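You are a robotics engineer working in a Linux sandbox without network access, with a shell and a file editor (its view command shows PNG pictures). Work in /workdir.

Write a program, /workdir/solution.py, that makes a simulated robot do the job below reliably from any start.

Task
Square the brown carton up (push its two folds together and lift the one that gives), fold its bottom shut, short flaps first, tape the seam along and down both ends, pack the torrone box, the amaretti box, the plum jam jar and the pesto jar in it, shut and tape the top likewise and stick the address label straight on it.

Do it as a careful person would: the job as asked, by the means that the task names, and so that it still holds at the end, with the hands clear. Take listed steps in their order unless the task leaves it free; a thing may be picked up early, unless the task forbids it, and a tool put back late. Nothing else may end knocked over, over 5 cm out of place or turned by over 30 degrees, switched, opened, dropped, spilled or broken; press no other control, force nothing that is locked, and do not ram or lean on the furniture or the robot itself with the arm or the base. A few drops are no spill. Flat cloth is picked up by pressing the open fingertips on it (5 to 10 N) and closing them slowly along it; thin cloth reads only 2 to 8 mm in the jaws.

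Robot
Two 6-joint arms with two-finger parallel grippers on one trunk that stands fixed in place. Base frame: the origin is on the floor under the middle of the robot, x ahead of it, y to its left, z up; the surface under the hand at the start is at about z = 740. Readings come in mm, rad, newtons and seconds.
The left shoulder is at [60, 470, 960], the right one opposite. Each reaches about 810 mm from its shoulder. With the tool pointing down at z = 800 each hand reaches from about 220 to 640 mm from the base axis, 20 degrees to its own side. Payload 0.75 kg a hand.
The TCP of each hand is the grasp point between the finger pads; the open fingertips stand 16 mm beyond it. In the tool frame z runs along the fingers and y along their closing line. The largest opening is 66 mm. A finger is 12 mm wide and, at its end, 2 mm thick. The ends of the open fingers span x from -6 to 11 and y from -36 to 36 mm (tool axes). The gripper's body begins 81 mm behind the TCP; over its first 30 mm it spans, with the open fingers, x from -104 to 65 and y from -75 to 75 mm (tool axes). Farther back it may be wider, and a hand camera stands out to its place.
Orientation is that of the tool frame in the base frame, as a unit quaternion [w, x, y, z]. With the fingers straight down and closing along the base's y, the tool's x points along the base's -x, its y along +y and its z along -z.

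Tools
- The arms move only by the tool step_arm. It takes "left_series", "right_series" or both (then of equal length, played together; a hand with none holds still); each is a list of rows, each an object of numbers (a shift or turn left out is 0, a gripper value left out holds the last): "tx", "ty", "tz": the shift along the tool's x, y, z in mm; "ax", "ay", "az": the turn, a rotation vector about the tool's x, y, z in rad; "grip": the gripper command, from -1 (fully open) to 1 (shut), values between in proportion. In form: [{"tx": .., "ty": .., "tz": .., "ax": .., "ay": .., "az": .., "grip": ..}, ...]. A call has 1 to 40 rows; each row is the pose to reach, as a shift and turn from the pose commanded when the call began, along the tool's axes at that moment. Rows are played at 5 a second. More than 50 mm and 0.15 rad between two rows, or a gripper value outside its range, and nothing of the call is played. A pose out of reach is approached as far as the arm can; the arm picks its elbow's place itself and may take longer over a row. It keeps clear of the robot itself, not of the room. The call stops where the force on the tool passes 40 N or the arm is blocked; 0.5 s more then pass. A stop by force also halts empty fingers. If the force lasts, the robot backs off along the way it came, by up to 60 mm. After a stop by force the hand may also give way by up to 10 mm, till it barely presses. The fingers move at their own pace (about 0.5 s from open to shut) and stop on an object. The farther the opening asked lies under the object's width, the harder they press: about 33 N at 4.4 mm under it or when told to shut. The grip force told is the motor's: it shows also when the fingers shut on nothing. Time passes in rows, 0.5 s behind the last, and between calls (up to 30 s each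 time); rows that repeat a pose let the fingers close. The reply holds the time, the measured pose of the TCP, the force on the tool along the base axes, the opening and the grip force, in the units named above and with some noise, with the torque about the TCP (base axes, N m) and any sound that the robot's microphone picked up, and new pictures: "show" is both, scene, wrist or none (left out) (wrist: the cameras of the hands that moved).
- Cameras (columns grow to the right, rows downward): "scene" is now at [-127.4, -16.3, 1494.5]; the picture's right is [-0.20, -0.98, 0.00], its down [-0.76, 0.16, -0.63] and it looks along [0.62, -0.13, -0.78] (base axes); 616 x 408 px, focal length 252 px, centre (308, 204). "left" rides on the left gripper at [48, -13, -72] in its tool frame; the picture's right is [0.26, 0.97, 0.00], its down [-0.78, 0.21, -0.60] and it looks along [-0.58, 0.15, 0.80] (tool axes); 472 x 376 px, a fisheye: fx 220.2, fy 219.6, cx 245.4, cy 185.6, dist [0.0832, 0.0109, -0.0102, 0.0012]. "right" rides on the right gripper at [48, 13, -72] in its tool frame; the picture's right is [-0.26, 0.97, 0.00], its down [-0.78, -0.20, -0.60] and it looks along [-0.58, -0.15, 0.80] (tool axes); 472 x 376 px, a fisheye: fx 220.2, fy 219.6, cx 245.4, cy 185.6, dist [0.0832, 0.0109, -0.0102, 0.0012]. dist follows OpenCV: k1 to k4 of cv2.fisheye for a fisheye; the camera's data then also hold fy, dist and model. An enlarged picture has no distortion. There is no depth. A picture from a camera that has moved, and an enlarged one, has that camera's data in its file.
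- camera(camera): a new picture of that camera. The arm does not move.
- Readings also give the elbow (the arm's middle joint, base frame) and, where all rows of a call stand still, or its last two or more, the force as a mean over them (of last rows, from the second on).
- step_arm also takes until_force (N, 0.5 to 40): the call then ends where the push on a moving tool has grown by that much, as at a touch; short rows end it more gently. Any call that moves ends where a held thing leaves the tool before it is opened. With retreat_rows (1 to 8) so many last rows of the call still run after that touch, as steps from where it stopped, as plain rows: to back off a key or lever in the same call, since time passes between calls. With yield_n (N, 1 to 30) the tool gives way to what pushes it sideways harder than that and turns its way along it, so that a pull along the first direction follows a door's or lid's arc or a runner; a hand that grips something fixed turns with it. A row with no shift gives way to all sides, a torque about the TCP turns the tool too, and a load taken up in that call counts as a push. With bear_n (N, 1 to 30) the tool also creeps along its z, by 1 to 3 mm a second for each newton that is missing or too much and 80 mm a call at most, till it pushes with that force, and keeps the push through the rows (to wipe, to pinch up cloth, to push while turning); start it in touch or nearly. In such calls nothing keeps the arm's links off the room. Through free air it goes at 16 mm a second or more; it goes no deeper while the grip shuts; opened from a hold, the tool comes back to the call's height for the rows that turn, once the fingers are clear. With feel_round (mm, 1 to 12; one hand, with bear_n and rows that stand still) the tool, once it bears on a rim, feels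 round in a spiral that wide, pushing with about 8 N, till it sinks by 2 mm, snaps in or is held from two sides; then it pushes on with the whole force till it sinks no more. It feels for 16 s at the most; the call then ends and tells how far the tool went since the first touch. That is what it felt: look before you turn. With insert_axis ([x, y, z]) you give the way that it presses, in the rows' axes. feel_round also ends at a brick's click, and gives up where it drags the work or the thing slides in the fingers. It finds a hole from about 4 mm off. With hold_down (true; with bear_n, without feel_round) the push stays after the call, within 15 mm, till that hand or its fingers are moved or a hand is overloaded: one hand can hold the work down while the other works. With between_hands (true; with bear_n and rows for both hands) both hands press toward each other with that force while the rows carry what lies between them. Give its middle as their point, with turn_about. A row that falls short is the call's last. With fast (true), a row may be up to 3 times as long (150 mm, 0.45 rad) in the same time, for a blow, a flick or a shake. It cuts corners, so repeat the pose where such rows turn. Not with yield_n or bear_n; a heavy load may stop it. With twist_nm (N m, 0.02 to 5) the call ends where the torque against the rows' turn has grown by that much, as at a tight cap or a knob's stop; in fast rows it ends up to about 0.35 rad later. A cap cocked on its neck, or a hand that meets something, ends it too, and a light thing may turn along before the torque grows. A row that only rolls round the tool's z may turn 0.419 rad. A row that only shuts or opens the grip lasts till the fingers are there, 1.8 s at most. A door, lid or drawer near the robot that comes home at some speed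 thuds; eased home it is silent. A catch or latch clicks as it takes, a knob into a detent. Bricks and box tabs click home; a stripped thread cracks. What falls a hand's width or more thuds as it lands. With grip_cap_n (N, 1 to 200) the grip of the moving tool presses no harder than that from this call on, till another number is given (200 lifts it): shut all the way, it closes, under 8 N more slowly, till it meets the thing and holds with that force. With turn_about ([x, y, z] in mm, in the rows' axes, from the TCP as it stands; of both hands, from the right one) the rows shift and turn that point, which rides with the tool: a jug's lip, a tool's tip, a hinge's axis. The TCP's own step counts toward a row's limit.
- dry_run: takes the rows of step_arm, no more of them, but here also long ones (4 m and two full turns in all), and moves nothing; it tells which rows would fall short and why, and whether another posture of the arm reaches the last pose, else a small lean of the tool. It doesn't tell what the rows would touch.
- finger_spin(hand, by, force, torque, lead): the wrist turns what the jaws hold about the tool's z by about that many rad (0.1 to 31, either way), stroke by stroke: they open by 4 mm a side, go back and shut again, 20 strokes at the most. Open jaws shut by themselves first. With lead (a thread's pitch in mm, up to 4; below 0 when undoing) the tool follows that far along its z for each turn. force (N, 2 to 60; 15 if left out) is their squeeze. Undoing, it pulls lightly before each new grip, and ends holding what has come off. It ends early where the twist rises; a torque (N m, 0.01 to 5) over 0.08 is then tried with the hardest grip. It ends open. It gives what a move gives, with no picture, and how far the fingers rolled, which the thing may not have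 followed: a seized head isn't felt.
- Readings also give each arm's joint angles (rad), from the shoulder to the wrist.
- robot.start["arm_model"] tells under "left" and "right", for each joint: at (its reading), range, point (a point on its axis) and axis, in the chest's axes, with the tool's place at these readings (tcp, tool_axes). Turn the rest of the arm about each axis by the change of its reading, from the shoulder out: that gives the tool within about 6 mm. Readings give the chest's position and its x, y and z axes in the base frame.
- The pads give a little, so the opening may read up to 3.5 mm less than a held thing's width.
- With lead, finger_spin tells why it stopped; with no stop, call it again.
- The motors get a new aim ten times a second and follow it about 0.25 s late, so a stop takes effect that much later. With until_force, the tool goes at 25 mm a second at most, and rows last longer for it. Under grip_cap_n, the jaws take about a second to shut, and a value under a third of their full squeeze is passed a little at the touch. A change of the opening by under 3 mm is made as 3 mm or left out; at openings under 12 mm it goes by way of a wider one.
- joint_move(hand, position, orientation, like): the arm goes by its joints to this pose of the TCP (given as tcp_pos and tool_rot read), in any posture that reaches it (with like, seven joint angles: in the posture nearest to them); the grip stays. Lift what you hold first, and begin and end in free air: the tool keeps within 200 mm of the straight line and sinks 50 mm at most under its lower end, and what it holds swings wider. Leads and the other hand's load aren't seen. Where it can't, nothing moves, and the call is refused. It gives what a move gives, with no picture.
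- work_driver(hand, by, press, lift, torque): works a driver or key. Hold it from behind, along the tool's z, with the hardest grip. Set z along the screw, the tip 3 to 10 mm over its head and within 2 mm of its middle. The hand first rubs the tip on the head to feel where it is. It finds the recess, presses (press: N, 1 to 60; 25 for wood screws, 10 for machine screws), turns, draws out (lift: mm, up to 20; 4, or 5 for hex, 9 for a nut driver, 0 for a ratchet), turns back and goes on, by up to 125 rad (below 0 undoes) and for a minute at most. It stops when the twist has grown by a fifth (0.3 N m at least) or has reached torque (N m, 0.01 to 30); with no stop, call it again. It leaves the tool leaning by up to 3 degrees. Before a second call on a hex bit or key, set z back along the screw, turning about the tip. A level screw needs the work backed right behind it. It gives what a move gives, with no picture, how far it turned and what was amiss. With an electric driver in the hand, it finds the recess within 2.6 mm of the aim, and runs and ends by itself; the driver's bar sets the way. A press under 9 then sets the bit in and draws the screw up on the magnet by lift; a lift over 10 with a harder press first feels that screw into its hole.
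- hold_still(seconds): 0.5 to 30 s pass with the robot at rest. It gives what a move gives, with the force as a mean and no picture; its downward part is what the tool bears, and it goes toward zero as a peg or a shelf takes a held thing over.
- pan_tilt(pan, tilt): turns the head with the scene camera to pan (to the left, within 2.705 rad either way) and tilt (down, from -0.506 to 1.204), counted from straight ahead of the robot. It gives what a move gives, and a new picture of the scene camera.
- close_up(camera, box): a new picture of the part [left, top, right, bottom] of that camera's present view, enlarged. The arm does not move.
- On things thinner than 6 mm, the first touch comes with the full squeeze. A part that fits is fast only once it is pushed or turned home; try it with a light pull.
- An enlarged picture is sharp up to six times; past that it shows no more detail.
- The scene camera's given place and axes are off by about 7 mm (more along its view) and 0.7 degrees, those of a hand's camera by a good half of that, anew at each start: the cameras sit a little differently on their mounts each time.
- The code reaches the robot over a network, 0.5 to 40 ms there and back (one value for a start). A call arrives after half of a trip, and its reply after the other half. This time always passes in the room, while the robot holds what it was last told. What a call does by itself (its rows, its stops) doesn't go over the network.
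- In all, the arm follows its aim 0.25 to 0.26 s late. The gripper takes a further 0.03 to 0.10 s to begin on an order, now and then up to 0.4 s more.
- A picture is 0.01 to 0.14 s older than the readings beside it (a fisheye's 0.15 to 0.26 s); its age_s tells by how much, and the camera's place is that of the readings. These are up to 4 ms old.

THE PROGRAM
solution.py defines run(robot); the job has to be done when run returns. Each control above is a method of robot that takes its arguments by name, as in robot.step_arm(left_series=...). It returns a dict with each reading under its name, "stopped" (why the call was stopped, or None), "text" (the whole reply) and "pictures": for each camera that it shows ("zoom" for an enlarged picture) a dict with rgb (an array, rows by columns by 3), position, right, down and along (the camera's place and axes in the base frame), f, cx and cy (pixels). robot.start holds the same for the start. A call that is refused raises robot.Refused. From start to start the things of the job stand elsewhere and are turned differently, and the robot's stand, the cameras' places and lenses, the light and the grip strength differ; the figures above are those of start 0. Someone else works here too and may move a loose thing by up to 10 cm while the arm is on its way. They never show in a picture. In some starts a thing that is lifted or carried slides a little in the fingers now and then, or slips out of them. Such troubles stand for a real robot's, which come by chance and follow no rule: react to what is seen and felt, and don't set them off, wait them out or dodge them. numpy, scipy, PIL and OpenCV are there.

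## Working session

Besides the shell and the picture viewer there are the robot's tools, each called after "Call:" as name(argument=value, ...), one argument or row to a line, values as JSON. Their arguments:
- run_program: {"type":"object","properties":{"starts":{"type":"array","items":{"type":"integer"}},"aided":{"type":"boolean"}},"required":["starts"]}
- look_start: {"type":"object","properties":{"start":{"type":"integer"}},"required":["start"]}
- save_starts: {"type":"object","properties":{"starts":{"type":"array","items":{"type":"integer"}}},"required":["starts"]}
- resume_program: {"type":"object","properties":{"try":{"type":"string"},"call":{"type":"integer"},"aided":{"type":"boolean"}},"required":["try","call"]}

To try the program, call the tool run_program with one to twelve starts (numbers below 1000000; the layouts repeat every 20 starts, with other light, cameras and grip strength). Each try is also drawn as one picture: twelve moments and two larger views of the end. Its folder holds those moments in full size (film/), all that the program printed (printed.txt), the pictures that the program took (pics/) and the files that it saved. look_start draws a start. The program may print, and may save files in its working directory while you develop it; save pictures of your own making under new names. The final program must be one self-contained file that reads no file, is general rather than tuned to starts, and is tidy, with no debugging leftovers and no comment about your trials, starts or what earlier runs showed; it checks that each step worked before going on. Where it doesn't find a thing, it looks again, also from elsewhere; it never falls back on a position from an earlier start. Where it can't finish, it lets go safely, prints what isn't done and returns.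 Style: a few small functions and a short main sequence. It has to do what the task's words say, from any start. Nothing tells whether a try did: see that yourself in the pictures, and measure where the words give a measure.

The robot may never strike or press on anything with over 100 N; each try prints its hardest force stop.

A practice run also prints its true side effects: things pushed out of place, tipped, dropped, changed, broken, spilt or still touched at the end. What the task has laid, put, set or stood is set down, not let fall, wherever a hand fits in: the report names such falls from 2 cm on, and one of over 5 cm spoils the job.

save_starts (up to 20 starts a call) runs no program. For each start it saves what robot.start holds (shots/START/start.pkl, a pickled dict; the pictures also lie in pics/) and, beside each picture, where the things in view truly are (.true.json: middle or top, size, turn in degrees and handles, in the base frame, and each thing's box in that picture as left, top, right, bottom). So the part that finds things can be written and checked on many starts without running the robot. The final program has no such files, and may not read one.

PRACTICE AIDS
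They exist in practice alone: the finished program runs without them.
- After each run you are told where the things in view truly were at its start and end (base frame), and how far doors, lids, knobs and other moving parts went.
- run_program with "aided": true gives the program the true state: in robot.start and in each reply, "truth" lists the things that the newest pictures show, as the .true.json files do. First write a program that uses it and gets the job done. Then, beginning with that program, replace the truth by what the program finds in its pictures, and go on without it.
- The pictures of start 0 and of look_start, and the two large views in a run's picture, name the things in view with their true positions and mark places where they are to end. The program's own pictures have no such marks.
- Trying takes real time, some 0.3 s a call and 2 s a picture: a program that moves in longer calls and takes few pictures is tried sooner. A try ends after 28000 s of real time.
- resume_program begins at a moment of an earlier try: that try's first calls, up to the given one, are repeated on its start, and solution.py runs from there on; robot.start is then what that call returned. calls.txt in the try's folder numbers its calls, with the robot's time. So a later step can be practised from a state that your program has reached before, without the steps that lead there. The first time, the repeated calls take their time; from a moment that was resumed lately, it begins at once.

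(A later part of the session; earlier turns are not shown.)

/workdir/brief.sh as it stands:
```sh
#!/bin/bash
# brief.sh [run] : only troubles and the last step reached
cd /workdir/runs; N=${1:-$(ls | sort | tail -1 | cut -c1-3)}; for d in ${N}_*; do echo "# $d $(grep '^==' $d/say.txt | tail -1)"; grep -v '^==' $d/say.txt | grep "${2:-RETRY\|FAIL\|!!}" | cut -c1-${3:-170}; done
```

Call:
run_program(
  starts=[1,7,2,5,11,15,8,13],
  aided=true,
)

```text
start 1: the program ran to its end; ended at 1175 s after 855 calls; force stops 0; side effects: none; picture: runs/090_start1/film.png
truly, at the start (base frame, mm): brown carton middle [468.0, -93.0, 742.0], turned -92.0 degrees; torrone box middle [485.0, 149.0, 755.0], turned 35.0 degrees; brown carton inside top [419.0, -91.0, 823.0], turned -92.0 degrees; amaretti box middle [477.0, 274.0, 758.0], turned -5.0 degrees; plum jam jar middle [339.0, 110.0, 770.0], turned -73.0 degrees; pesto jar middle [298.0, 189.0, 770.0], turned -90.0 degrees; address label middle [620.0, 188.0, 815.0], turned -74.0 degrees; brown carton left bottom flap middle [377.0, -54.0, 748.0], turned to 0.0 degrees (shut 90.0, open 0.0); brown carton front bottom flap middle [372.0, -89.0, 742.0], turned to 0.0 degrees (shut 90.0, open 0.0); brown carton back bottom flap middle [365.0, -248.0, 751.0], turned to 0.0 degrees (shut 90.0, open 0.0); brown carton left wall middle [470.0, -58.0, 748.0], turned to 2.0 degrees (shut 90.0, open 0.0); label feeder middle [645.0, 195.0, 777.0], turned -74.0 degrees; brown carton back wall middle [461.0, -253.0, 751.0], turned to 178.0 degrees (shut 90.0, open 0.0); brown carton left top flap middle [562.0, -62.0, 748.0], turned to 0.0 degrees (shut 90.0, open 0.0); brown carton front top flap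 middle [565.0, -97.0, 742.0], turned to 0.0 degrees (shut 90.0, open 0.0); brown carton back top flap middle [558.0, -257.0, 751.0], turned to 0.0 degrees (shut 90.0, open 0.0)
truly, at the end (base frame, mm): brown carton middle [436.0, -159.0, 797.0], turned -57.0 degrees; pesto jar middle [345.0, -227.0, 773.0], turned -58.0 degrees; address label middle [620.0, 188.0, 815.0], turned -74.0 degrees; brown carton right top flap middle [409.0, -271.0, 847.0], turned to 92.4 degrees (shut 90.0, open 0.0); brown carton right wall middle [432.0, -304.0, 797.0], turned to 87.6 degrees (shut 90.0, open 0.0); brown carton back top flap middle [336.0, -231.0, 853.0], turned to 90.3 degrees (shut 90.0, open 0.0); red tape gun middle [504.0, -556.0, 769.0], turned 17.0 degrees; brown carton back wall middle [302.0, -253.0, 797.0], turned to 92.4 degrees (shut 90.0, open 0.0); brown carton front top flap middle [401.0, -181.0, 853.0], turned to 90.3 degrees (shut 90.0, open 0.0); brown carton left top flap middle [329.0, -141.0, 849.0], turned to 90.1 degrees (shut 90.0, open 0.0); brown carton left wall middle [305.0, -108.0, 797.0], turned to 87.6 degrees (shut 90.0, open 0.0)
truly, parts that move: brown carton left bottom flap turns from 90 (shut) to 0 (open) degrees: 0 at the start, 0 to 165.1 on the way, 89.7 at the end; brown carton front bottom flap turns from 90 (shut) to 0 (open) degrees: 0 at the start, 0 to 90.6 on the way, 90 at the end; brown carton back bottom flap turns from 90 (shut) to 0 (open) degrees: 0 at the start, 0 to 90.5 on the way, 90 at the end; brown carton left wall turns from 90 (shut) to 0 (open) degrees: 2 at the start, 2 to 135 on the way, 87.6 at the end; brown carton back wall turns from 90 (shut) to 0 (open) degrees: 178 at the start, 45 to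 178 on the way, 92.4 at the end; brown carton left top flap turns from 90 (shut) to 0 (open) degrees: 0 at the start, -109.8 to 143.8 on the way, 90.1 at the end; brown carton front top flap turns from 90 (shut) to 0 (open) degrees: 0 at the start, -107.3 to 90.3 on the way, 90.3 at the end; brown carton back top flap turns from 90 (shut) to 0 (open) degrees: 0 at the start, -108 to 90.3 on the way, 90.3 at the end

start 7: the program ran to its end; ended at 1198 s after 897 calls; force stops 0; side effects: none; picture: runs/090_start7/film.png
truly, at the start (base frame, mm): brown carton middle [445.0, -120.0, 742.0], turned -90.0 degrees; torrone box middle [485.0, 195.0, 755.0], turned 174.0 degrees; brown carton inside top [395.0, -120.0, 823.0], turned -90.0 degrees; amaretti box middle [493.0, 90.0, 758.0], turned -89.0 degrees; plum jam jar middle [405.0, 52.0, 770.0], turned 145.0 degrees; pesto jar middle [337.0, 182.0, 770.0], turned -23.0 degrees; address label middle [605.0, 90.0, 815.0], turned -90.0 degrees; brown carton left bottom flap middle [353.0, -85.0, 748.0], turned to 0.0 degrees (shut 90.0, open 0.0); brown carton left wall middle [445.0, -85.0, 748.0], turned to 2.0 degrees (shut 90.0, open 0.0); brown carton front bottom flap middle [349.0, -120.0, 742.0], turned to 0.0 degrees (shut 90.0, open 0.0); label feeder middle [631.0, 90.0, 777.0], turned -90.0 degrees; brown carton back bottom flap middle [349.0, -280.0, 751.0], turned to 0.0 degrees (shut 90.0, open 0.0); brown carton left top flap middle [537.0, -85.0, 748.0], turned to 0.0 degrees (shut 90.0, open 0.0); brown carton front top flap middle [541.0, -120.0, 742.0], turned to 0.0 degrees (shut 90.0, open 0.0); brown carton back wall middle [445.0, -280.0, 751.0], turned to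 178.0 degrees (shut 90.0, open 0.0)
truly, at the end (base frame, mm): brown carton middle [433.0, -153.0, 797.0], turned -57.0 degrees; pesto jar middle [340.0, -220.0, 773.0], turned 10.0 degrees; address label middle [399.0, -174.0, 855.0], turned -147.0 degrees; brown carton right top flap middle [406.0, -265.0, 848.0], turned to 92.3 degrees (shut 90.0, open 0.0); red tape gun middle [469.0, -497.0, 769.0], turned 8.0 degrees; brown carton right wall middle [429.0, -299.0, 797.0], turned to 87.6 degrees (shut 90.0, open 0.0); brown carton back top flap middle [333.0, -226.0, 853.0], turned to 90.2 degrees (shut 90.0, open 0.0); brown carton back wall middle [299.0, -248.0, 797.0], turned to 92.4 degrees (shut 90.0, open 0.0); brown carton front top flap middle [398.0, -176.0, 853.0], turned to 90.3 degrees (shut 90.0, open 0.0); brown carton left top flap middle [326.0, -136.0, 849.0], turned to 90.0 degrees (shut 90.0, open 0.0)
truly, parts that move: brown carton left bottom flap turns from 90 (shut) to 0 (open) degrees: 0 at the start, 0 to 162.8 on the way, 89.7 at the end; brown carton left wall turns from 90 (shut) to 0 (open) degrees: 2 at the start, 2 to 135 on the way, 87.6 at the end; brown carton front bottom flap turns from 90 (shut) to 0 (open) degrees: 0 at the start, 0 to 90.5 on the way, 90 at the end; brown carton back bottom flap turns from 90 (shut) to 0 (open) degrees: 0 at the start, 0 to 90.5 on the way, 90 at the end; brown carton left top flap turns from 90 (shut) to 0 (open) degrees: 0 at the start, -107.7 to 143.8 on the way, 90 at the end; brown carton front top flap turns from 90 (shut) to 0 (open) degrees: 0 at the start, -105.7 to 90.3 on the way, 90.3 at the end; brown carton back wall turns from 90 (shut) to 0 (open) degrees: 178 at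 the start, 45 to 178 on the way, 92.4 at the end; brown carton back top flap turns from 90 (shut) to 0 (open) degrees: 0 at the start, -108 to 90.3 on the way, 90.2 at the end

start 2: the program ran to its end; ended at 1259 s after 919 calls; force stops 0; side effects: none; picture: runs/090_start2/film.png
truly, at the start (base frame, mm): brown carton middle [387.0, -164.0, 742.0], turned -61.0 degrees; torrone box middle [315.0, 50.0, 755.0], turned -90.0 degrees; brown carton inside top [343.0, -187.0, 823.0], turned -61.0 degrees; amaretti box middle [397.0, 77.0, 758.0], turned -88.0 degrees; plum jam jar middle [237.0, -7.0, 770.0], turned 7.0 degrees; pesto jar middle [225.0, 67.0, 770.0], turned -88.0 degrees; address label middle [498.0, 108.0, 815.0], turned -82.0 degrees; label feeder middle [524.0, 111.0, 777.0], turned -82.0 degrees; brown carton left bottom flap middle [289.0, -177.0, 748.0], turned to 0.0 degrees (shut 90.0, open 0.0); brown carton left wall middle [370.0, -133.0, 748.0], turned to 2.0 degrees (shut 90.0, open 0.0); brown carton left top flap middle [451.0, -89.0, 748.0], turned to 0.0 degrees (shut 90.0, open 0.0); brown carton front bottom flap middle [302.0, -210.0, 742.0], turned to 0.0 degrees (shut 90.0, open 0.0); brown carton front top flap middle [471.0, -117.0, 742.0], turned to 0.0 degrees (shut 90.0, open 0.0); brown carton back bottom flap middle [379.0, -350.0, 751.0], turned to 0.0 degrees (shut 90.0, open 0.0); brown carton back wall middle [464.0, -304.0, 751.0], turned to 178.0 degrees (shut 90.0, open 0.0); brown carton back top flap middle [548.0, -258.0, 751.0], turned to 0.0 degrees (shut 90.0, open 0.0)
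truly, at the end (base frame, mm): brown carton middle [403.0, -152.0, 797.0], turned -57.0 degrees; pesto jar middle [308.0, -221.0, 773.0], turned -55.0 degrees; address label middle [368.0, -176.0, 855.0], turned -148.0 degrees; brown carton right top flap middle [376.0, -264.0, 848.0], turned to 92.2 degrees (shut 90.0, open 0.0); red tape gun middle [457.0, -547.0, 769.0], turned 30.0 degrees; brown carton right wall middle [399.0, -298.0, 797.0], turned to 87.7 degrees (shut 90.0, open 0.0); brown carton back top flap middle [303.0, -224.0, 853.0], turned to 90.2 degrees (shut 90.0, open 0.0); brown carton front top flap middle [369.0, -174.0, 853.0], turned to 90.3 degrees (shut 90.0, open 0.0); brown carton back wall middle [269.0, -246.0, 797.0], turned to 92.3 degrees (shut 90.0, open 0.0); brown carton left top flap middle [296.0, -134.0, 849.0], turned to 90.0 degrees (shut 90.0, open 0.0)
truly, parts that move: brown carton left bottom flap turns from 90 (shut) to 0 (open) degrees: 0 at the start, 0 to 166.7 on the way, 89.7 at the end; brown carton left wall turns from 90 (shut) to 0 (open) degrees: 2 at the start, 2 to 135 on the way, 87.7 at the end; brown carton left top flap turns from 90 (shut) to 0 (open) degrees: 0 at the start, -111.3 to 143.6 on the way, 90 at the end; brown carton front bottom flap turns from 90 (shut) to 0 (open) degrees: 0 at the start, 0 to 90.6 on the way, 90 at the end; brown carton front top flap turns from 90 (shut) to 0 (open) degrees: 0 at the start, -107.3 to 90.3 on the way, 90.3 at the end; brown carton back bottom flap turns from 90 (shut) to 0 (open) degrees: 0 at the start, 0 to 90.6 on the way, 90 at the end; brown carton back wall turns from 90 (shut) to 0 (open) degrees: 178 at the start, 45 to 178 on the way,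 92.3 at the end; brown carton back top flap turns from 90 (shut) to 0 (open) degrees: 0 at the start, -103.7 to 90.4 on the way, 90.2 at the end

start 5: the program ran to its end; ended at 1247 s after 910 calls; force stops 0; side effects: none; picture: runs/090_start5/film.png
truly, at the start (base frame, mm): brown carton middle [360.0, -98.0, 742.0], turned -73.0 degrees; torrone box middle [411.0, 310.0, 755.0], turned -157.0 degrees; brown carton inside top [312.0, -112.0, 823.0], turned -73.0 degrees; amaretti box middle [520.0, 127.0, 758.0], turned -88.0 degrees; plum jam jar middle [419.0, 104.0, 770.0], turned 80.0 degrees; pesto jar middle [322.0, 118.0, 770.0], turned 150.0 degrees; address label middle [607.0, 115.0, 815.0], turned -98.0 degrees; brown carton left bottom flap middle [261.0, -91.0, 748.0], turned to 0.0 degrees (shut 90.0, open 0.0); brown carton front bottom flap middle [267.0, -126.0, 742.0], turned to 0.0 degrees (shut 90.0, open 0.0); brown carton left wall middle [350.0, -64.0, 748.0], turned to 2.0 degrees (shut 90.0, open 0.0); brown carton left top flap middle [438.0, -38.0, 748.0], turned to 0.0 degrees (shut 90.0, open 0.0); brown carton back bottom flap middle [313.0, -279.0, 751.0], turned to 0.0 degrees (shut 90.0, open 0.0); brown carton back wall middle [405.0, -251.0, 751.0], turned to 178.0 degrees (shut 90.0, open 0.0); label feeder middle [632.0, 112.0, 777.0], turned -98.0 degrees; brown carton front top flap middle [452.0, -71.0, 742.0], turned to 0.0 degrees (shut 90.0, open 0.0); brown carton back top flap middle [498.0, -224.0, 751.0], turned to 0.0 degrees (shut 90.0, open 0.0)
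truly, at the end (base frame, mm): brown carton middle [438.0, -153.0, 797.0], turned -58.0 degrees; pesto jar middle [340.0, -221.0, 773.0], turned -177.0 degrees; address label middle [402.0, -177.0, 855.0], turned -148.0 degrees; brown carton right top flap middle [409.0, -265.0, 848.0], turned to 92.1 degrees (shut 90.0, open 0.0); brown carton right wall middle [432.0, -298.0, 797.0], turned to 87.7 degrees (shut 90.0, open 0.0); red tape gun middle [524.0, -439.0, 769.0], turned 11.0 degrees; brown carton back top flap middle [337.0, -224.0, 853.0], turned to 90.3 degrees (shut 90.0, open 0.0); brown carton back wall middle [302.0, -246.0, 797.0], turned to 92.3 degrees (shut 90.0, open 0.0); brown carton front top flap middle [403.0, -175.0, 853.0], turned to 90.3 degrees (shut 90.0, open 0.0); brown carton left top flap middle [331.0, -134.0, 849.0], turned to 90.0 degrees (shut 90.0, open 0.0)
truly, parts that move: brown carton left bottom flap turns from 90 (shut) to 0 (open) degrees: 0 at the start, 0 to 161.2 on the way, 89.7 at the end; brown carton front bottom flap turns from 90 (shut) to 0 (open) degrees: 0 at the start, -1.3 to 90.5 on the way, 90 at the end; brown carton left wall turns from 90 (shut) to 0 (open) degrees: 2 at the start, 2 to 135 on the way, 87.7 at the end; brown carton left top flap turns from 90 (shut) to 0 (open) degrees: 0 at the start, -108.3 to 143.5 on the way, 90 at the end; brown carton back bottom flap turns from 90 (shut) to 0 (open) degrees: 0 at the start, -1.1 to 90.6 on the way, 90 at the end; brown carton back wall turns from 90 (shut) to 0 (open) degrees: 178 at the start, 45 to 178 on the way, 92.3 at the end; brown carton front top flap turns from 90 (shut) to 0 (open) degrees: 0 at the start, -104.1 to 90.3 on the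 way, 90.3 at the end; brown carton back top flap turns from 90 (shut) to 0 (open) degrees: 0 at the start, -108.1 to 90.4 on the way, 90.3 at the end

start 11: the program ran to its end; ended at 1203 s after 886 calls; force stops 0; side effects: none; picture: runs/090_start11/film.png
truly, at the start (base frame, mm): brown carton middle [328.0, -267.0, 742.0], turned -74.0 degrees; torrone box middle [367.0, -11.0, 755.0], turned -99.0 degrees; brown carton inside top [280.0, -280.0, 823.0], turned -74.0 degrees; amaretti box middle [261.0, 157.0, 758.0], turned 171.0 degrees; plum jam jar middle [226.0, -59.0, 770.0], turned -86.0 degrees; pesto jar middle [222.0, 56.0, 770.0], turned -177.0 degrees; address label middle [500.0, 86.0, 815.0], turned -103.0 degrees; label feeder middle [526.0, 80.0, 777.0], turned -103.0 degrees; brown carton left top flap middle [407.0, -208.0, 748.0], turned to 0.0 degrees (shut 90.0, open 0.0); brown carton left wall middle [318.0, -233.0, 748.0], turned to 2.0 degrees (shut 90.0, open 0.0); brown carton left bottom flap middle [229.0, -258.0, 748.0], turned to 0.0 degrees (shut 90.0, open 0.0); brown carton front top flap middle [421.0, -240.0, 742.0], turned to 0.0 degrees (shut 90.0, open 0.0); brown carton front bottom flap middle [235.0, -293.0, 742.0], turned to 0.0 degrees (shut 90.0, open 0.0); brown carton back wall middle [372.0, -420.0, 751.0], turned to 178.0 degrees (shut 90.0, open 0.0); brown carton back top flap middle [464.0, -394.0, 751.0], turned to 0.0 degrees (shut 90.0, open 0.0); brown carton back bottom flap middle [279.0, -447.0, 751.0], turned to 0.0 degrees (shut 90.0, open 0.0)
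truly, at the end (base frame, mm): brown carton middle [408.0, -147.0, 797.0], turned -58.0 degrees; pesto jar middle [313.0, -213.0, 773.0], turned -146.0 degrees; address label middle [372.0, -171.0, 855.0], turned -148.0 degrees; brown carton right top flap middle [379.0, -258.0, 848.0], turned to 92.2 degrees (shut 90.0, open 0.0); brown carton right wall middle [402.0, -292.0, 797.0], turned to 87.9 degrees (shut 90.0, open 0.0); red tape gun middle [408.0, -613.0, 769.0], turned 6.0 degrees; brown carton back top flap middle [307.0, -217.0, 853.0], turned to 90.2 degrees (shut 90.0, open 0.0); brown carton front top flap middle [373.0, -169.0, 853.0], turned to 90.3 degrees (shut 90.0, open 0.0); brown carton back wall middle [272.0, -239.0, 797.0], turned to 92.1 degrees (shut 90.0, open 0.0); leaflet middle [711.0, -356.0, 873.0], turned -92.0 degrees; brown carton left top flap middle [301.0, -127.0, 849.0], turned to 90.0 degrees (shut 90.0, open 0.0)
truly, parts that move: brown carton left top flap turns from 90 (shut) to 0 (open) degrees: 0 at the start, -107.7 to 143.6 on the way, 90 at the end; brown carton left wall turns from 90 (shut) to 0 (open) degrees: 2 at the start, 2 to 135 on the way, 87.9 at the end; brown carton left bottom flap turns from 90 (shut) to 0 (open) degrees: 0 at the start, 0 to 158 on the way, 89.7 at the end; brown carton front top flap turns from 90 (shut) to 0 (open) degrees: 0 at the start, -107.3 to 90.3 on the way, 90.3 at the end; brown carton front bottom flap turns from 90 (shut) to 0 (open) degrees: 0 at the start, -1 to 90.5 on the way, 90 at the end; brown carton back wall turns from 90 (shut) to 0 (open) degrees: 178 at the start, 45 to 178 on the way, 92.1 at the end; brown carton back top flap turns from 90 (shut)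 to 0 (open) degrees: 0 at the start, -103.5 to 90.4 on the way, 90.2 at the end; brown carton back bottom flap turns from 90 (shut) to 0 (open) degrees: 0 at the start, -1.2 to 90.6 on the way, 90 at the end

start 15: the program ran to its end; ended at 1211 s after 910 calls; force stops 0; side effects: none; picture: runs/090_start15/film.png
truly, at the start (base frame, mm): brown carton middle [424.0, -119.0, 742.0], turned -94.0 degrees; torrone box middle [618.0, 194.0, 755.0], turned -11.0 degrees; brown carton inside top [374.0, -116.0, 823.0], turned -94.0 degrees; amaretti box middle [468.0, 131.0, 758.0], turned -84.0 degrees; plum jam jar middle [358.0, 101.0, 770.0], turned -87.0 degrees; pesto jar middle [365.0, 257.0, 770.0], turned -32.0 degrees; address label middle [592.0, 60.0, 815.0], turned -103.0 degrees; brown carton left bottom flap middle [334.0, -78.0, 748.0], turned to 0.0 degrees (shut 90.0, open 0.0); brown carton front bottom flap middle [328.0, -112.0, 742.0], turned to 0.0 degrees (shut 90.0, open 0.0); brown carton left wall middle [426.0, -84.0, 748.0], turned to 2.0 degrees (shut 90.0, open 0.0); brown carton back bottom flap middle [316.0, -272.0, 751.0], turned to 0.0 degrees (shut 90.0, open 0.0); brown carton back wall middle [412.0, -279.0, 751.0], turned to 178.0 degrees (shut 90.0, open 0.0); brown carton left top flap middle [519.0, -91.0, 748.0], turned to 0.0 degrees (shut 90.0, open 0.0); brown carton front top flap middle [520.0, -126.0, 742.0], turned to 0.0 degrees (shut 90.0, open 0.0); label feeder middle [617.0, 55.0, 777.0], turned -103.0 degrees; brown carton back top flap middle [508.0, -286.0, 751.0], turned to 0.0 degrees (shut 90.0, open 0.0)
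truly, at the end (base frame, mm): brown carton middle [436.0, -149.0, 797.0], turned -57.0 degrees; pesto jar middle [339.0, -221.0, 773.0], turned 2.0 degrees; address label middle [400.0, -175.0, 855.0], turned -147.0 degrees; brown carton right top flap middle [409.0, -261.0, 848.0], turned to 92.2 degrees (shut 90.0, open 0.0); red tape gun middle [457.0, -467.0, 769.0], turned 8.0 degrees; brown carton right wall middle [433.0, -295.0, 797.0], turned to 87.7 degrees (shut 90.0, open 0.0); brown carton back top flap middle [336.0, -222.0, 853.0], turned to 90.2 degrees (shut 90.0, open 0.0); brown carton back wall middle [302.0, -244.0, 797.0], turned to 92.3 degrees (shut 90.0, open 0.0); brown carton front top flap middle [402.0, -172.0, 853.0], turned to 90.3 degrees (shut 90.0, open 0.0); brown carton left top flap middle [328.0, -132.0, 849.0], turned to 90.0 degrees (shut 90.0, open 0.0)
truly, parts that move: brown carton left bottom flap turns from 90 (shut) to 0 (open) degrees: 0 at the start, 0 to 161.2 on the way, 89.7 at the end; brown carton front bottom flap turns from 90 (shut) to 0 (open) degrees: 0 at the start, 0 to 90.5 on the way, 90 at the end; brown carton left wall turns from 90 (shut) to 0 (open) degrees: 2 at the start, 2 to 135 on the way, 87.7 at the end; brown carton back bottom flap turns from 90 (shut) to 0 (open) degrees: 0 at the start, 0 to 90.6 on the way, 90 at the end; brown carton back wall turns from 90 (shut) to 0 (open) degrees: 178 at the start, 45 to 178 on the way, 92.3 at the end; brown carton left top flap turns from 90 (shut) to 0 (open) degrees: 0 at the start, -108.3 to 143.6 on the way, 90 at the end; brown carton front top flap turns from 90 (shut) to 0 (open) degrees: 0 at the start, -105.3 to 90.3 on the way, 90.3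 at the end; brown carton back top flap turns from 90 (shut) to 0 (open) degrees: 0 at the start, -106.7 to 90.4 on the way, 90.2 at the end

start 8: the program ran to its end; ended at 1209 s after 897 calls; force stops 0; side effects: none; picture: runs/090_start8/film.png
truly, at the start (base frame, mm): brown carton middle [345.0, -170.0, 742.0], turned -90.0 degrees; torrone box middle [272.0, 0.0, 755.0], turned -12.0 degrees; brown carton inside top [295.0, -170.0, 823.0], turned -90.0 degrees; amaretti box middle [393.0, 40.0, 758.0], turned -89.0 degrees; plum jam jar middle [376.0, 163.0, 770.0], turned -15.0 degrees; pesto jar middle [238.0, 108.0, 770.0], turned -164.0 degrees; address label middle [505.0, 40.0, 815.0], turned -90.0 degrees; brown carton left wall middle [345.0, -135.0, 748.0], turned to 2.0 degrees (shut 90.0, open 0.0); brown carton left top flap middle [437.0, -135.0, 748.0], turned to 0.0 degrees (shut 90.0, open 0.0); brown carton front top flap middle [441.0, -170.0, 742.0], turned to 0.0 degrees (shut 90.0, open 0.0); brown carton back wall middle [345.0, -330.0, 751.0], turned to 178.0 degrees (shut 90.0, open 0.0); brown carton left bottom flap middle [253.0, -135.0, 748.0], turned to 0.0 degrees (shut 90.0, open 0.0); brown carton back top flap middle [441.0, -330.0, 751.0], turned to 0.0 degrees (shut 90.0, open 0.0); brown carton front bottom flap middle [249.0, -170.0, 742.0], turned to 0.0 degrees (shut 90.0, open 0.0); brown carton back bottom flap middle [249.0, -330.0, 751.0], turned to 0.0 degrees (shut 90.0, open 0.0); label feeder middle [531.0, 40.0, 777.0], turned -90.0 degrees
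truly, at the end (base frame, mm): brown carton middle [406.0, -147.0, 797.0], turned -56.0 degrees; pesto jar middle [311.0, -221.0, 773.0], turned -130.0 degrees; address label middle [373.0, -168.0, 855.0], turned -144.0 degrees; red tape gun middle [370.0, -545.0, 769.0], turned 9.0 degrees; brown carton right top flap middle [382.0, -260.0, 848.0], turned to 92.2 degrees (shut 90.0, open 0.0); brown carton right wall middle [406.0, -292.0, 797.0], turned to 87.6 degrees (shut 90.0, open 0.0); brown carton back top flap middle [308.0, -222.0, 853.0], turned to 90.2 degrees (shut 90.0, open 0.0); brown carton back wall middle [274.0, -244.0, 797.0], turned to 92.4 degrees (shut 90.0, open 0.0); brown carton front top flap middle [372.0, -170.0, 853.0], turned to 90.3 degrees (shut 90.0, open 0.0); brown carton left top flap middle [298.0, -132.0, 849.0], turned to 90.0 degrees (shut 90.0, open 0.0)
truly, parts that move: brown carton left wall turns from 90 (shut) to 0 (open) degrees: 2 at the start, 2 to 135 on the way, 87.6 at the end; brown carton left top flap turns from 90 (shut) to 0 (open) degrees: 0 at the start, -107.9 to 143.7 on the way, 90 at the end; brown carton front top flap turns from 90 (shut) to 0 (open) degrees: 0 at the start, -106.6 to 90.3 on the way, 90.3 at the end; brown carton back wall turns from 90 (shut) to 0 (open) degrees: 178 at the start, 45 to 178 on the way, 92.4 at the end; brown carton left bottom flap turns from 90 (shut) to 0 (open) degrees: 0 at the start, 0 to 163.3 on the way, 89.7 at the end; brown carton back top flap turns from 90 (shut) to 0 (open) degrees: 0 at the start, -103.8 to 90.3 on the way, 90.2 at the end; brown carton front bottom flap turns from 90 (shut) to 0 (open) degrees: 0 at the start, 0 to 90.5 on the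 way, 90 at the end; brown carton back bottom flap turns from 90 (shut) to 0 (open) degrees: 0 at the start, 0 to 90.5 on the way, 90 at the end

start 13: the program ran to its end; ended at 1263 s after 915 calls; force stops 0; side effects: none; picture: runs/090_start13/film.png
truly, at the start (base frame, mm): brown carton middle [339.0, -158.0, 742.0], turned -62.0 degrees; torrone box middle [405.0, 184.0, 755.0], turned 159.0 degrees; brown carton inside top [295.0, -181.0, 823.0], turned -62.0 degrees; amaretti box middle [462.0, 63.0, 758.0], turned -50.0 degrees; plum jam jar middle [272.0, 34.0, 770.0], turned -87.0 degrees; pesto jar middle [263.0, 126.0, 770.0], turned -68.0 degrees; address label middle [577.0, 69.0, 815.0], turned -84.0 degrees; brown carton back wall middle [414.0, -299.0, 751.0], turned to 178.0 degrees (shut 90.0, open 0.0); brown carton back bottom flap middle [329.0, -344.0, 751.0], turned to 0.0 degrees (shut 90.0, open 0.0); brown carton back top flap middle [499.0, -254.0, 751.0], turned to 0.0 degrees (shut 90.0, open 0.0); brown carton left wall middle [322.0, -127.0, 748.0], turned to 2.0 degrees (shut 90.0, open 0.0); brown carton front bottom flap middle [254.0, -203.0, 742.0], turned to 0.0 degrees (shut 90.0, open 0.0); brown carton front top flap middle [424.0, -113.0, 742.0], turned to 0.0 degrees (shut 90.0, open 0.0); brown carton left bottom flap middle [241.0, -171.0, 748.0], turned to 0.0 degrees (shut 90.0, open 0.0); brown carton left top flap middle [404.0, -83.0, 748.0], turned to 0.0 degrees (shut 90.0, open 0.0); red tape gun middle [414.0, -512.0, 769.0], turned 29.0 degrees
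truly, at the end (base frame, mm): brown carton middle [400.0, -148.0, 797.0], turned -56.0 degrees; pesto jar middle [308.0, -217.0, 773.0], turned -32.0 degrees; address label middle [366.0, -173.0, 855.0], turned -147.0 degrees; red tape gun middle [414.0, -511.0, 769.0], turned 28.0 degrees; brown carton right top flap middle [375.0, -260.0, 848.0], turned to 92.2 degrees (shut 90.0, open 0.0); brown carton right wall middle [398.0, -294.0, 797.0], turned to 87.7 degrees (shut 90.0, open 0.0); brown carton back top flap middle [301.0, -222.0, 853.0], turned to 90.2 degrees (shut 90.0, open 0.0); brown carton front top flap middle [366.0, -171.0, 853.0], turned to 90.3 degrees (shut 90.0, open 0.0); brown carton back wall middle [267.0, -244.0, 797.0], turned to 92.3 degrees (shut 90.0, open 0.0); brown carton left top flap middle [293.0, -132.0, 849.0], turned to 90.0 degrees (shut 90.0, open 0.0)
truly, parts that move: brown carton back wall turns from 90 (shut) to 0 (open) degrees: 178 at the start, 45 to 178 on the way, 92.3 at the end; brown carton back bottom flap turns from 90 (shut) to 0 (open) degrees: 0 at the start, 0 to 90.5 on the way, 90 at the end; brown carton back top flap turns from 90 (shut) to 0 (open) degrees: 0 at the start, -103.6 to 90.4 on the way, 90.2 at the end; brown carton left wall turns from 90 (shut) to 0 (open) degrees: 2 at the start, 2 to 135 on the way, 87.7 at the end; brown carton front bottom flap turns from 90 (shut) to 0 (open) degrees: 0 at the start, 0 to 90.5 on the way, 90 at the end; brown carton front top flap turns from 90 (shut) to 0 (open) degrees: 0 at the start, -106.5 to 90.3 on the way, 90.3 at the end; brown carton left bottom flap turns from 90 (shut) to 0 (open) degrees: 0 at the start, 0 to 162.5 on the way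, 89.7 at the end; brown carton left top flap turns from 90 (shut) to 0 (open) degrees: 0 at the start, -108.8 to 143.6 on the way, 90 at the end
```

```bash
cd /workdir && ./brief.sh 090 "RETRY\|FAIL\|!!\|tape [0-9]\|label " 170 | head -120
```

```text
# 090_start1 == 20 call 802 t 1117 real 1349
   tape 438 [27 24 68 66 23 32 34 39 47 49 49 45 41]
   tape 800 [20 20 59 57 25 40 43 41 44 44 39 37 32]
   808 head label MISS 0.04 [595 225 4]  
   810 head label MISS 0.04 [520 275 48]  
   811 head label 0.53 [721 31 4] err[101 -157 -12] 
   RETRY 811 'the label was moved') stick_label:2000 take_label:1976
   820 head label 0.53 [721 31 4] err[101 -157 -12] 
   RETRY 821 'the left arm cannot reach its work') stick_label:2000 take_label:1975 travel:997
   829 head label 0.53 [721 31 4] err[101 -157 -12] 
   RETRY 830 'the left arm cannot reach its work') stick_label:2000 take_label:1975 travel:997
   838 head label 0.53 [721 31 4] err[101 -157 -12] 
   RETRY 839 'the left arm cannot reach its work') stick_label:2000 take_label:1975 travel:997
   847 head label 0.53 [721 31 4] err[101 -157 -12] 
   RETRY 848 'the left arm cannot reach its work') stick_label:2000 take_label:1975 travel:997
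FAIL 21 Trouble('the left arm cannot reach its work') call 854 @insist:2076 stick_label:2000 take_label:1975 travel:997 check:26
# 090_start11 == 23 call 886 t 1203 real 1455
   tape 456 [11 9 63 60 55 54 50 47 44 40 39 36 33]
   tape 815 [7 7 58 55 51 49 47 46 40 39 35 31 28]
   label [41.1  0.4 -0.6] 1.0
# 090_start13 == 23 call 915 t 1262 real 1550
   tape 465 [19 16 51 50 41 25 16 22 32 19 19 12 13]
  !! stopped 598 stopped in row 6 (left hand): the held thing left the tool; the comman
   RETRY 598 'a move was stopped (stopped in row 6 (left hand): the held thing left the tool; the command pack:1735 carry:1567 play:883 recover:897
   tape 843 [20 16 44 43 13 33 43 42 35 14 10 10 11]
   label [40.6  1.7 -0.4] 1.0
# 090_start15 == 23 call 910 t 1211 real 1451
  !! stopped 284 stopped in row 4 (right hand): the held thing left the tool; the comma
   tape 458 [9 8 71 67 46 35 29 35 40 42 41 38 36]
   RETRY 587 'the amaretti box was moved') pack:1735 carry:1564 take:1547
   tape 836 [8 7 59 55 15 24 30 36 37 37 33 32 30]
   label [38.7  0.6 -0.5] 0.9285714285714286
# 090_start2 == 23 call 919 t 1259 real 1536
   RETRY 120 'the pesto jar is not to be seen') find_things:1198 find:1096
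   tape 488 [24 21 56 55 37 22 21 24 27 25 22 16 15]
   tape 846 [16 12 49 48 12 20 33 19 18 15 11 13 13]
   label [40.4  2.7 -0.6] 1.0
# 090_start5 == 23 call 910 t 1247 real 1536
   RETRY 209 'the amaretti box did not slide along') set_aside:1699 draw_out:1625
  !! stopped 296 stopped in row 5 (right hand): the held thing left the tool; the comma
   tape 469 [40 37 59 60 12 16 29 29 23 27 26 21 15]
   tape 834 [31 29 50 47 28 45 56 56 19 19 14 13 12]
   label [40.5  0.9 -0.2] 1.0
# 090_start7 == 23 call 897 t 1198 real 1475
  !! stopped 291 stopped in row 4 (right hand): the held thing left the tool; the comma
   tape 464 [37 34 42 43 28 22 20 27 23 11 12 20 25]
   tape 823 [27 23 37 38 36 31 43 47 42 35 24 29 34]
   label [43.1  2.9  0.2] 0.8673469387755102
# 090_start8 == 23 call 897 t 1209 real 1473
  !! stopped 288 stopped in row 3 (right hand): the held thing left the tool; the comma
   tape 461 [12 11 65 62 39 46 48 48 50 50 48 44 39]
   tape 821 [13 13 58 54 36 39 43 47 48 48 43 38 33]
   label [43.8  3.3  1.2] 0.40816326530612246
```

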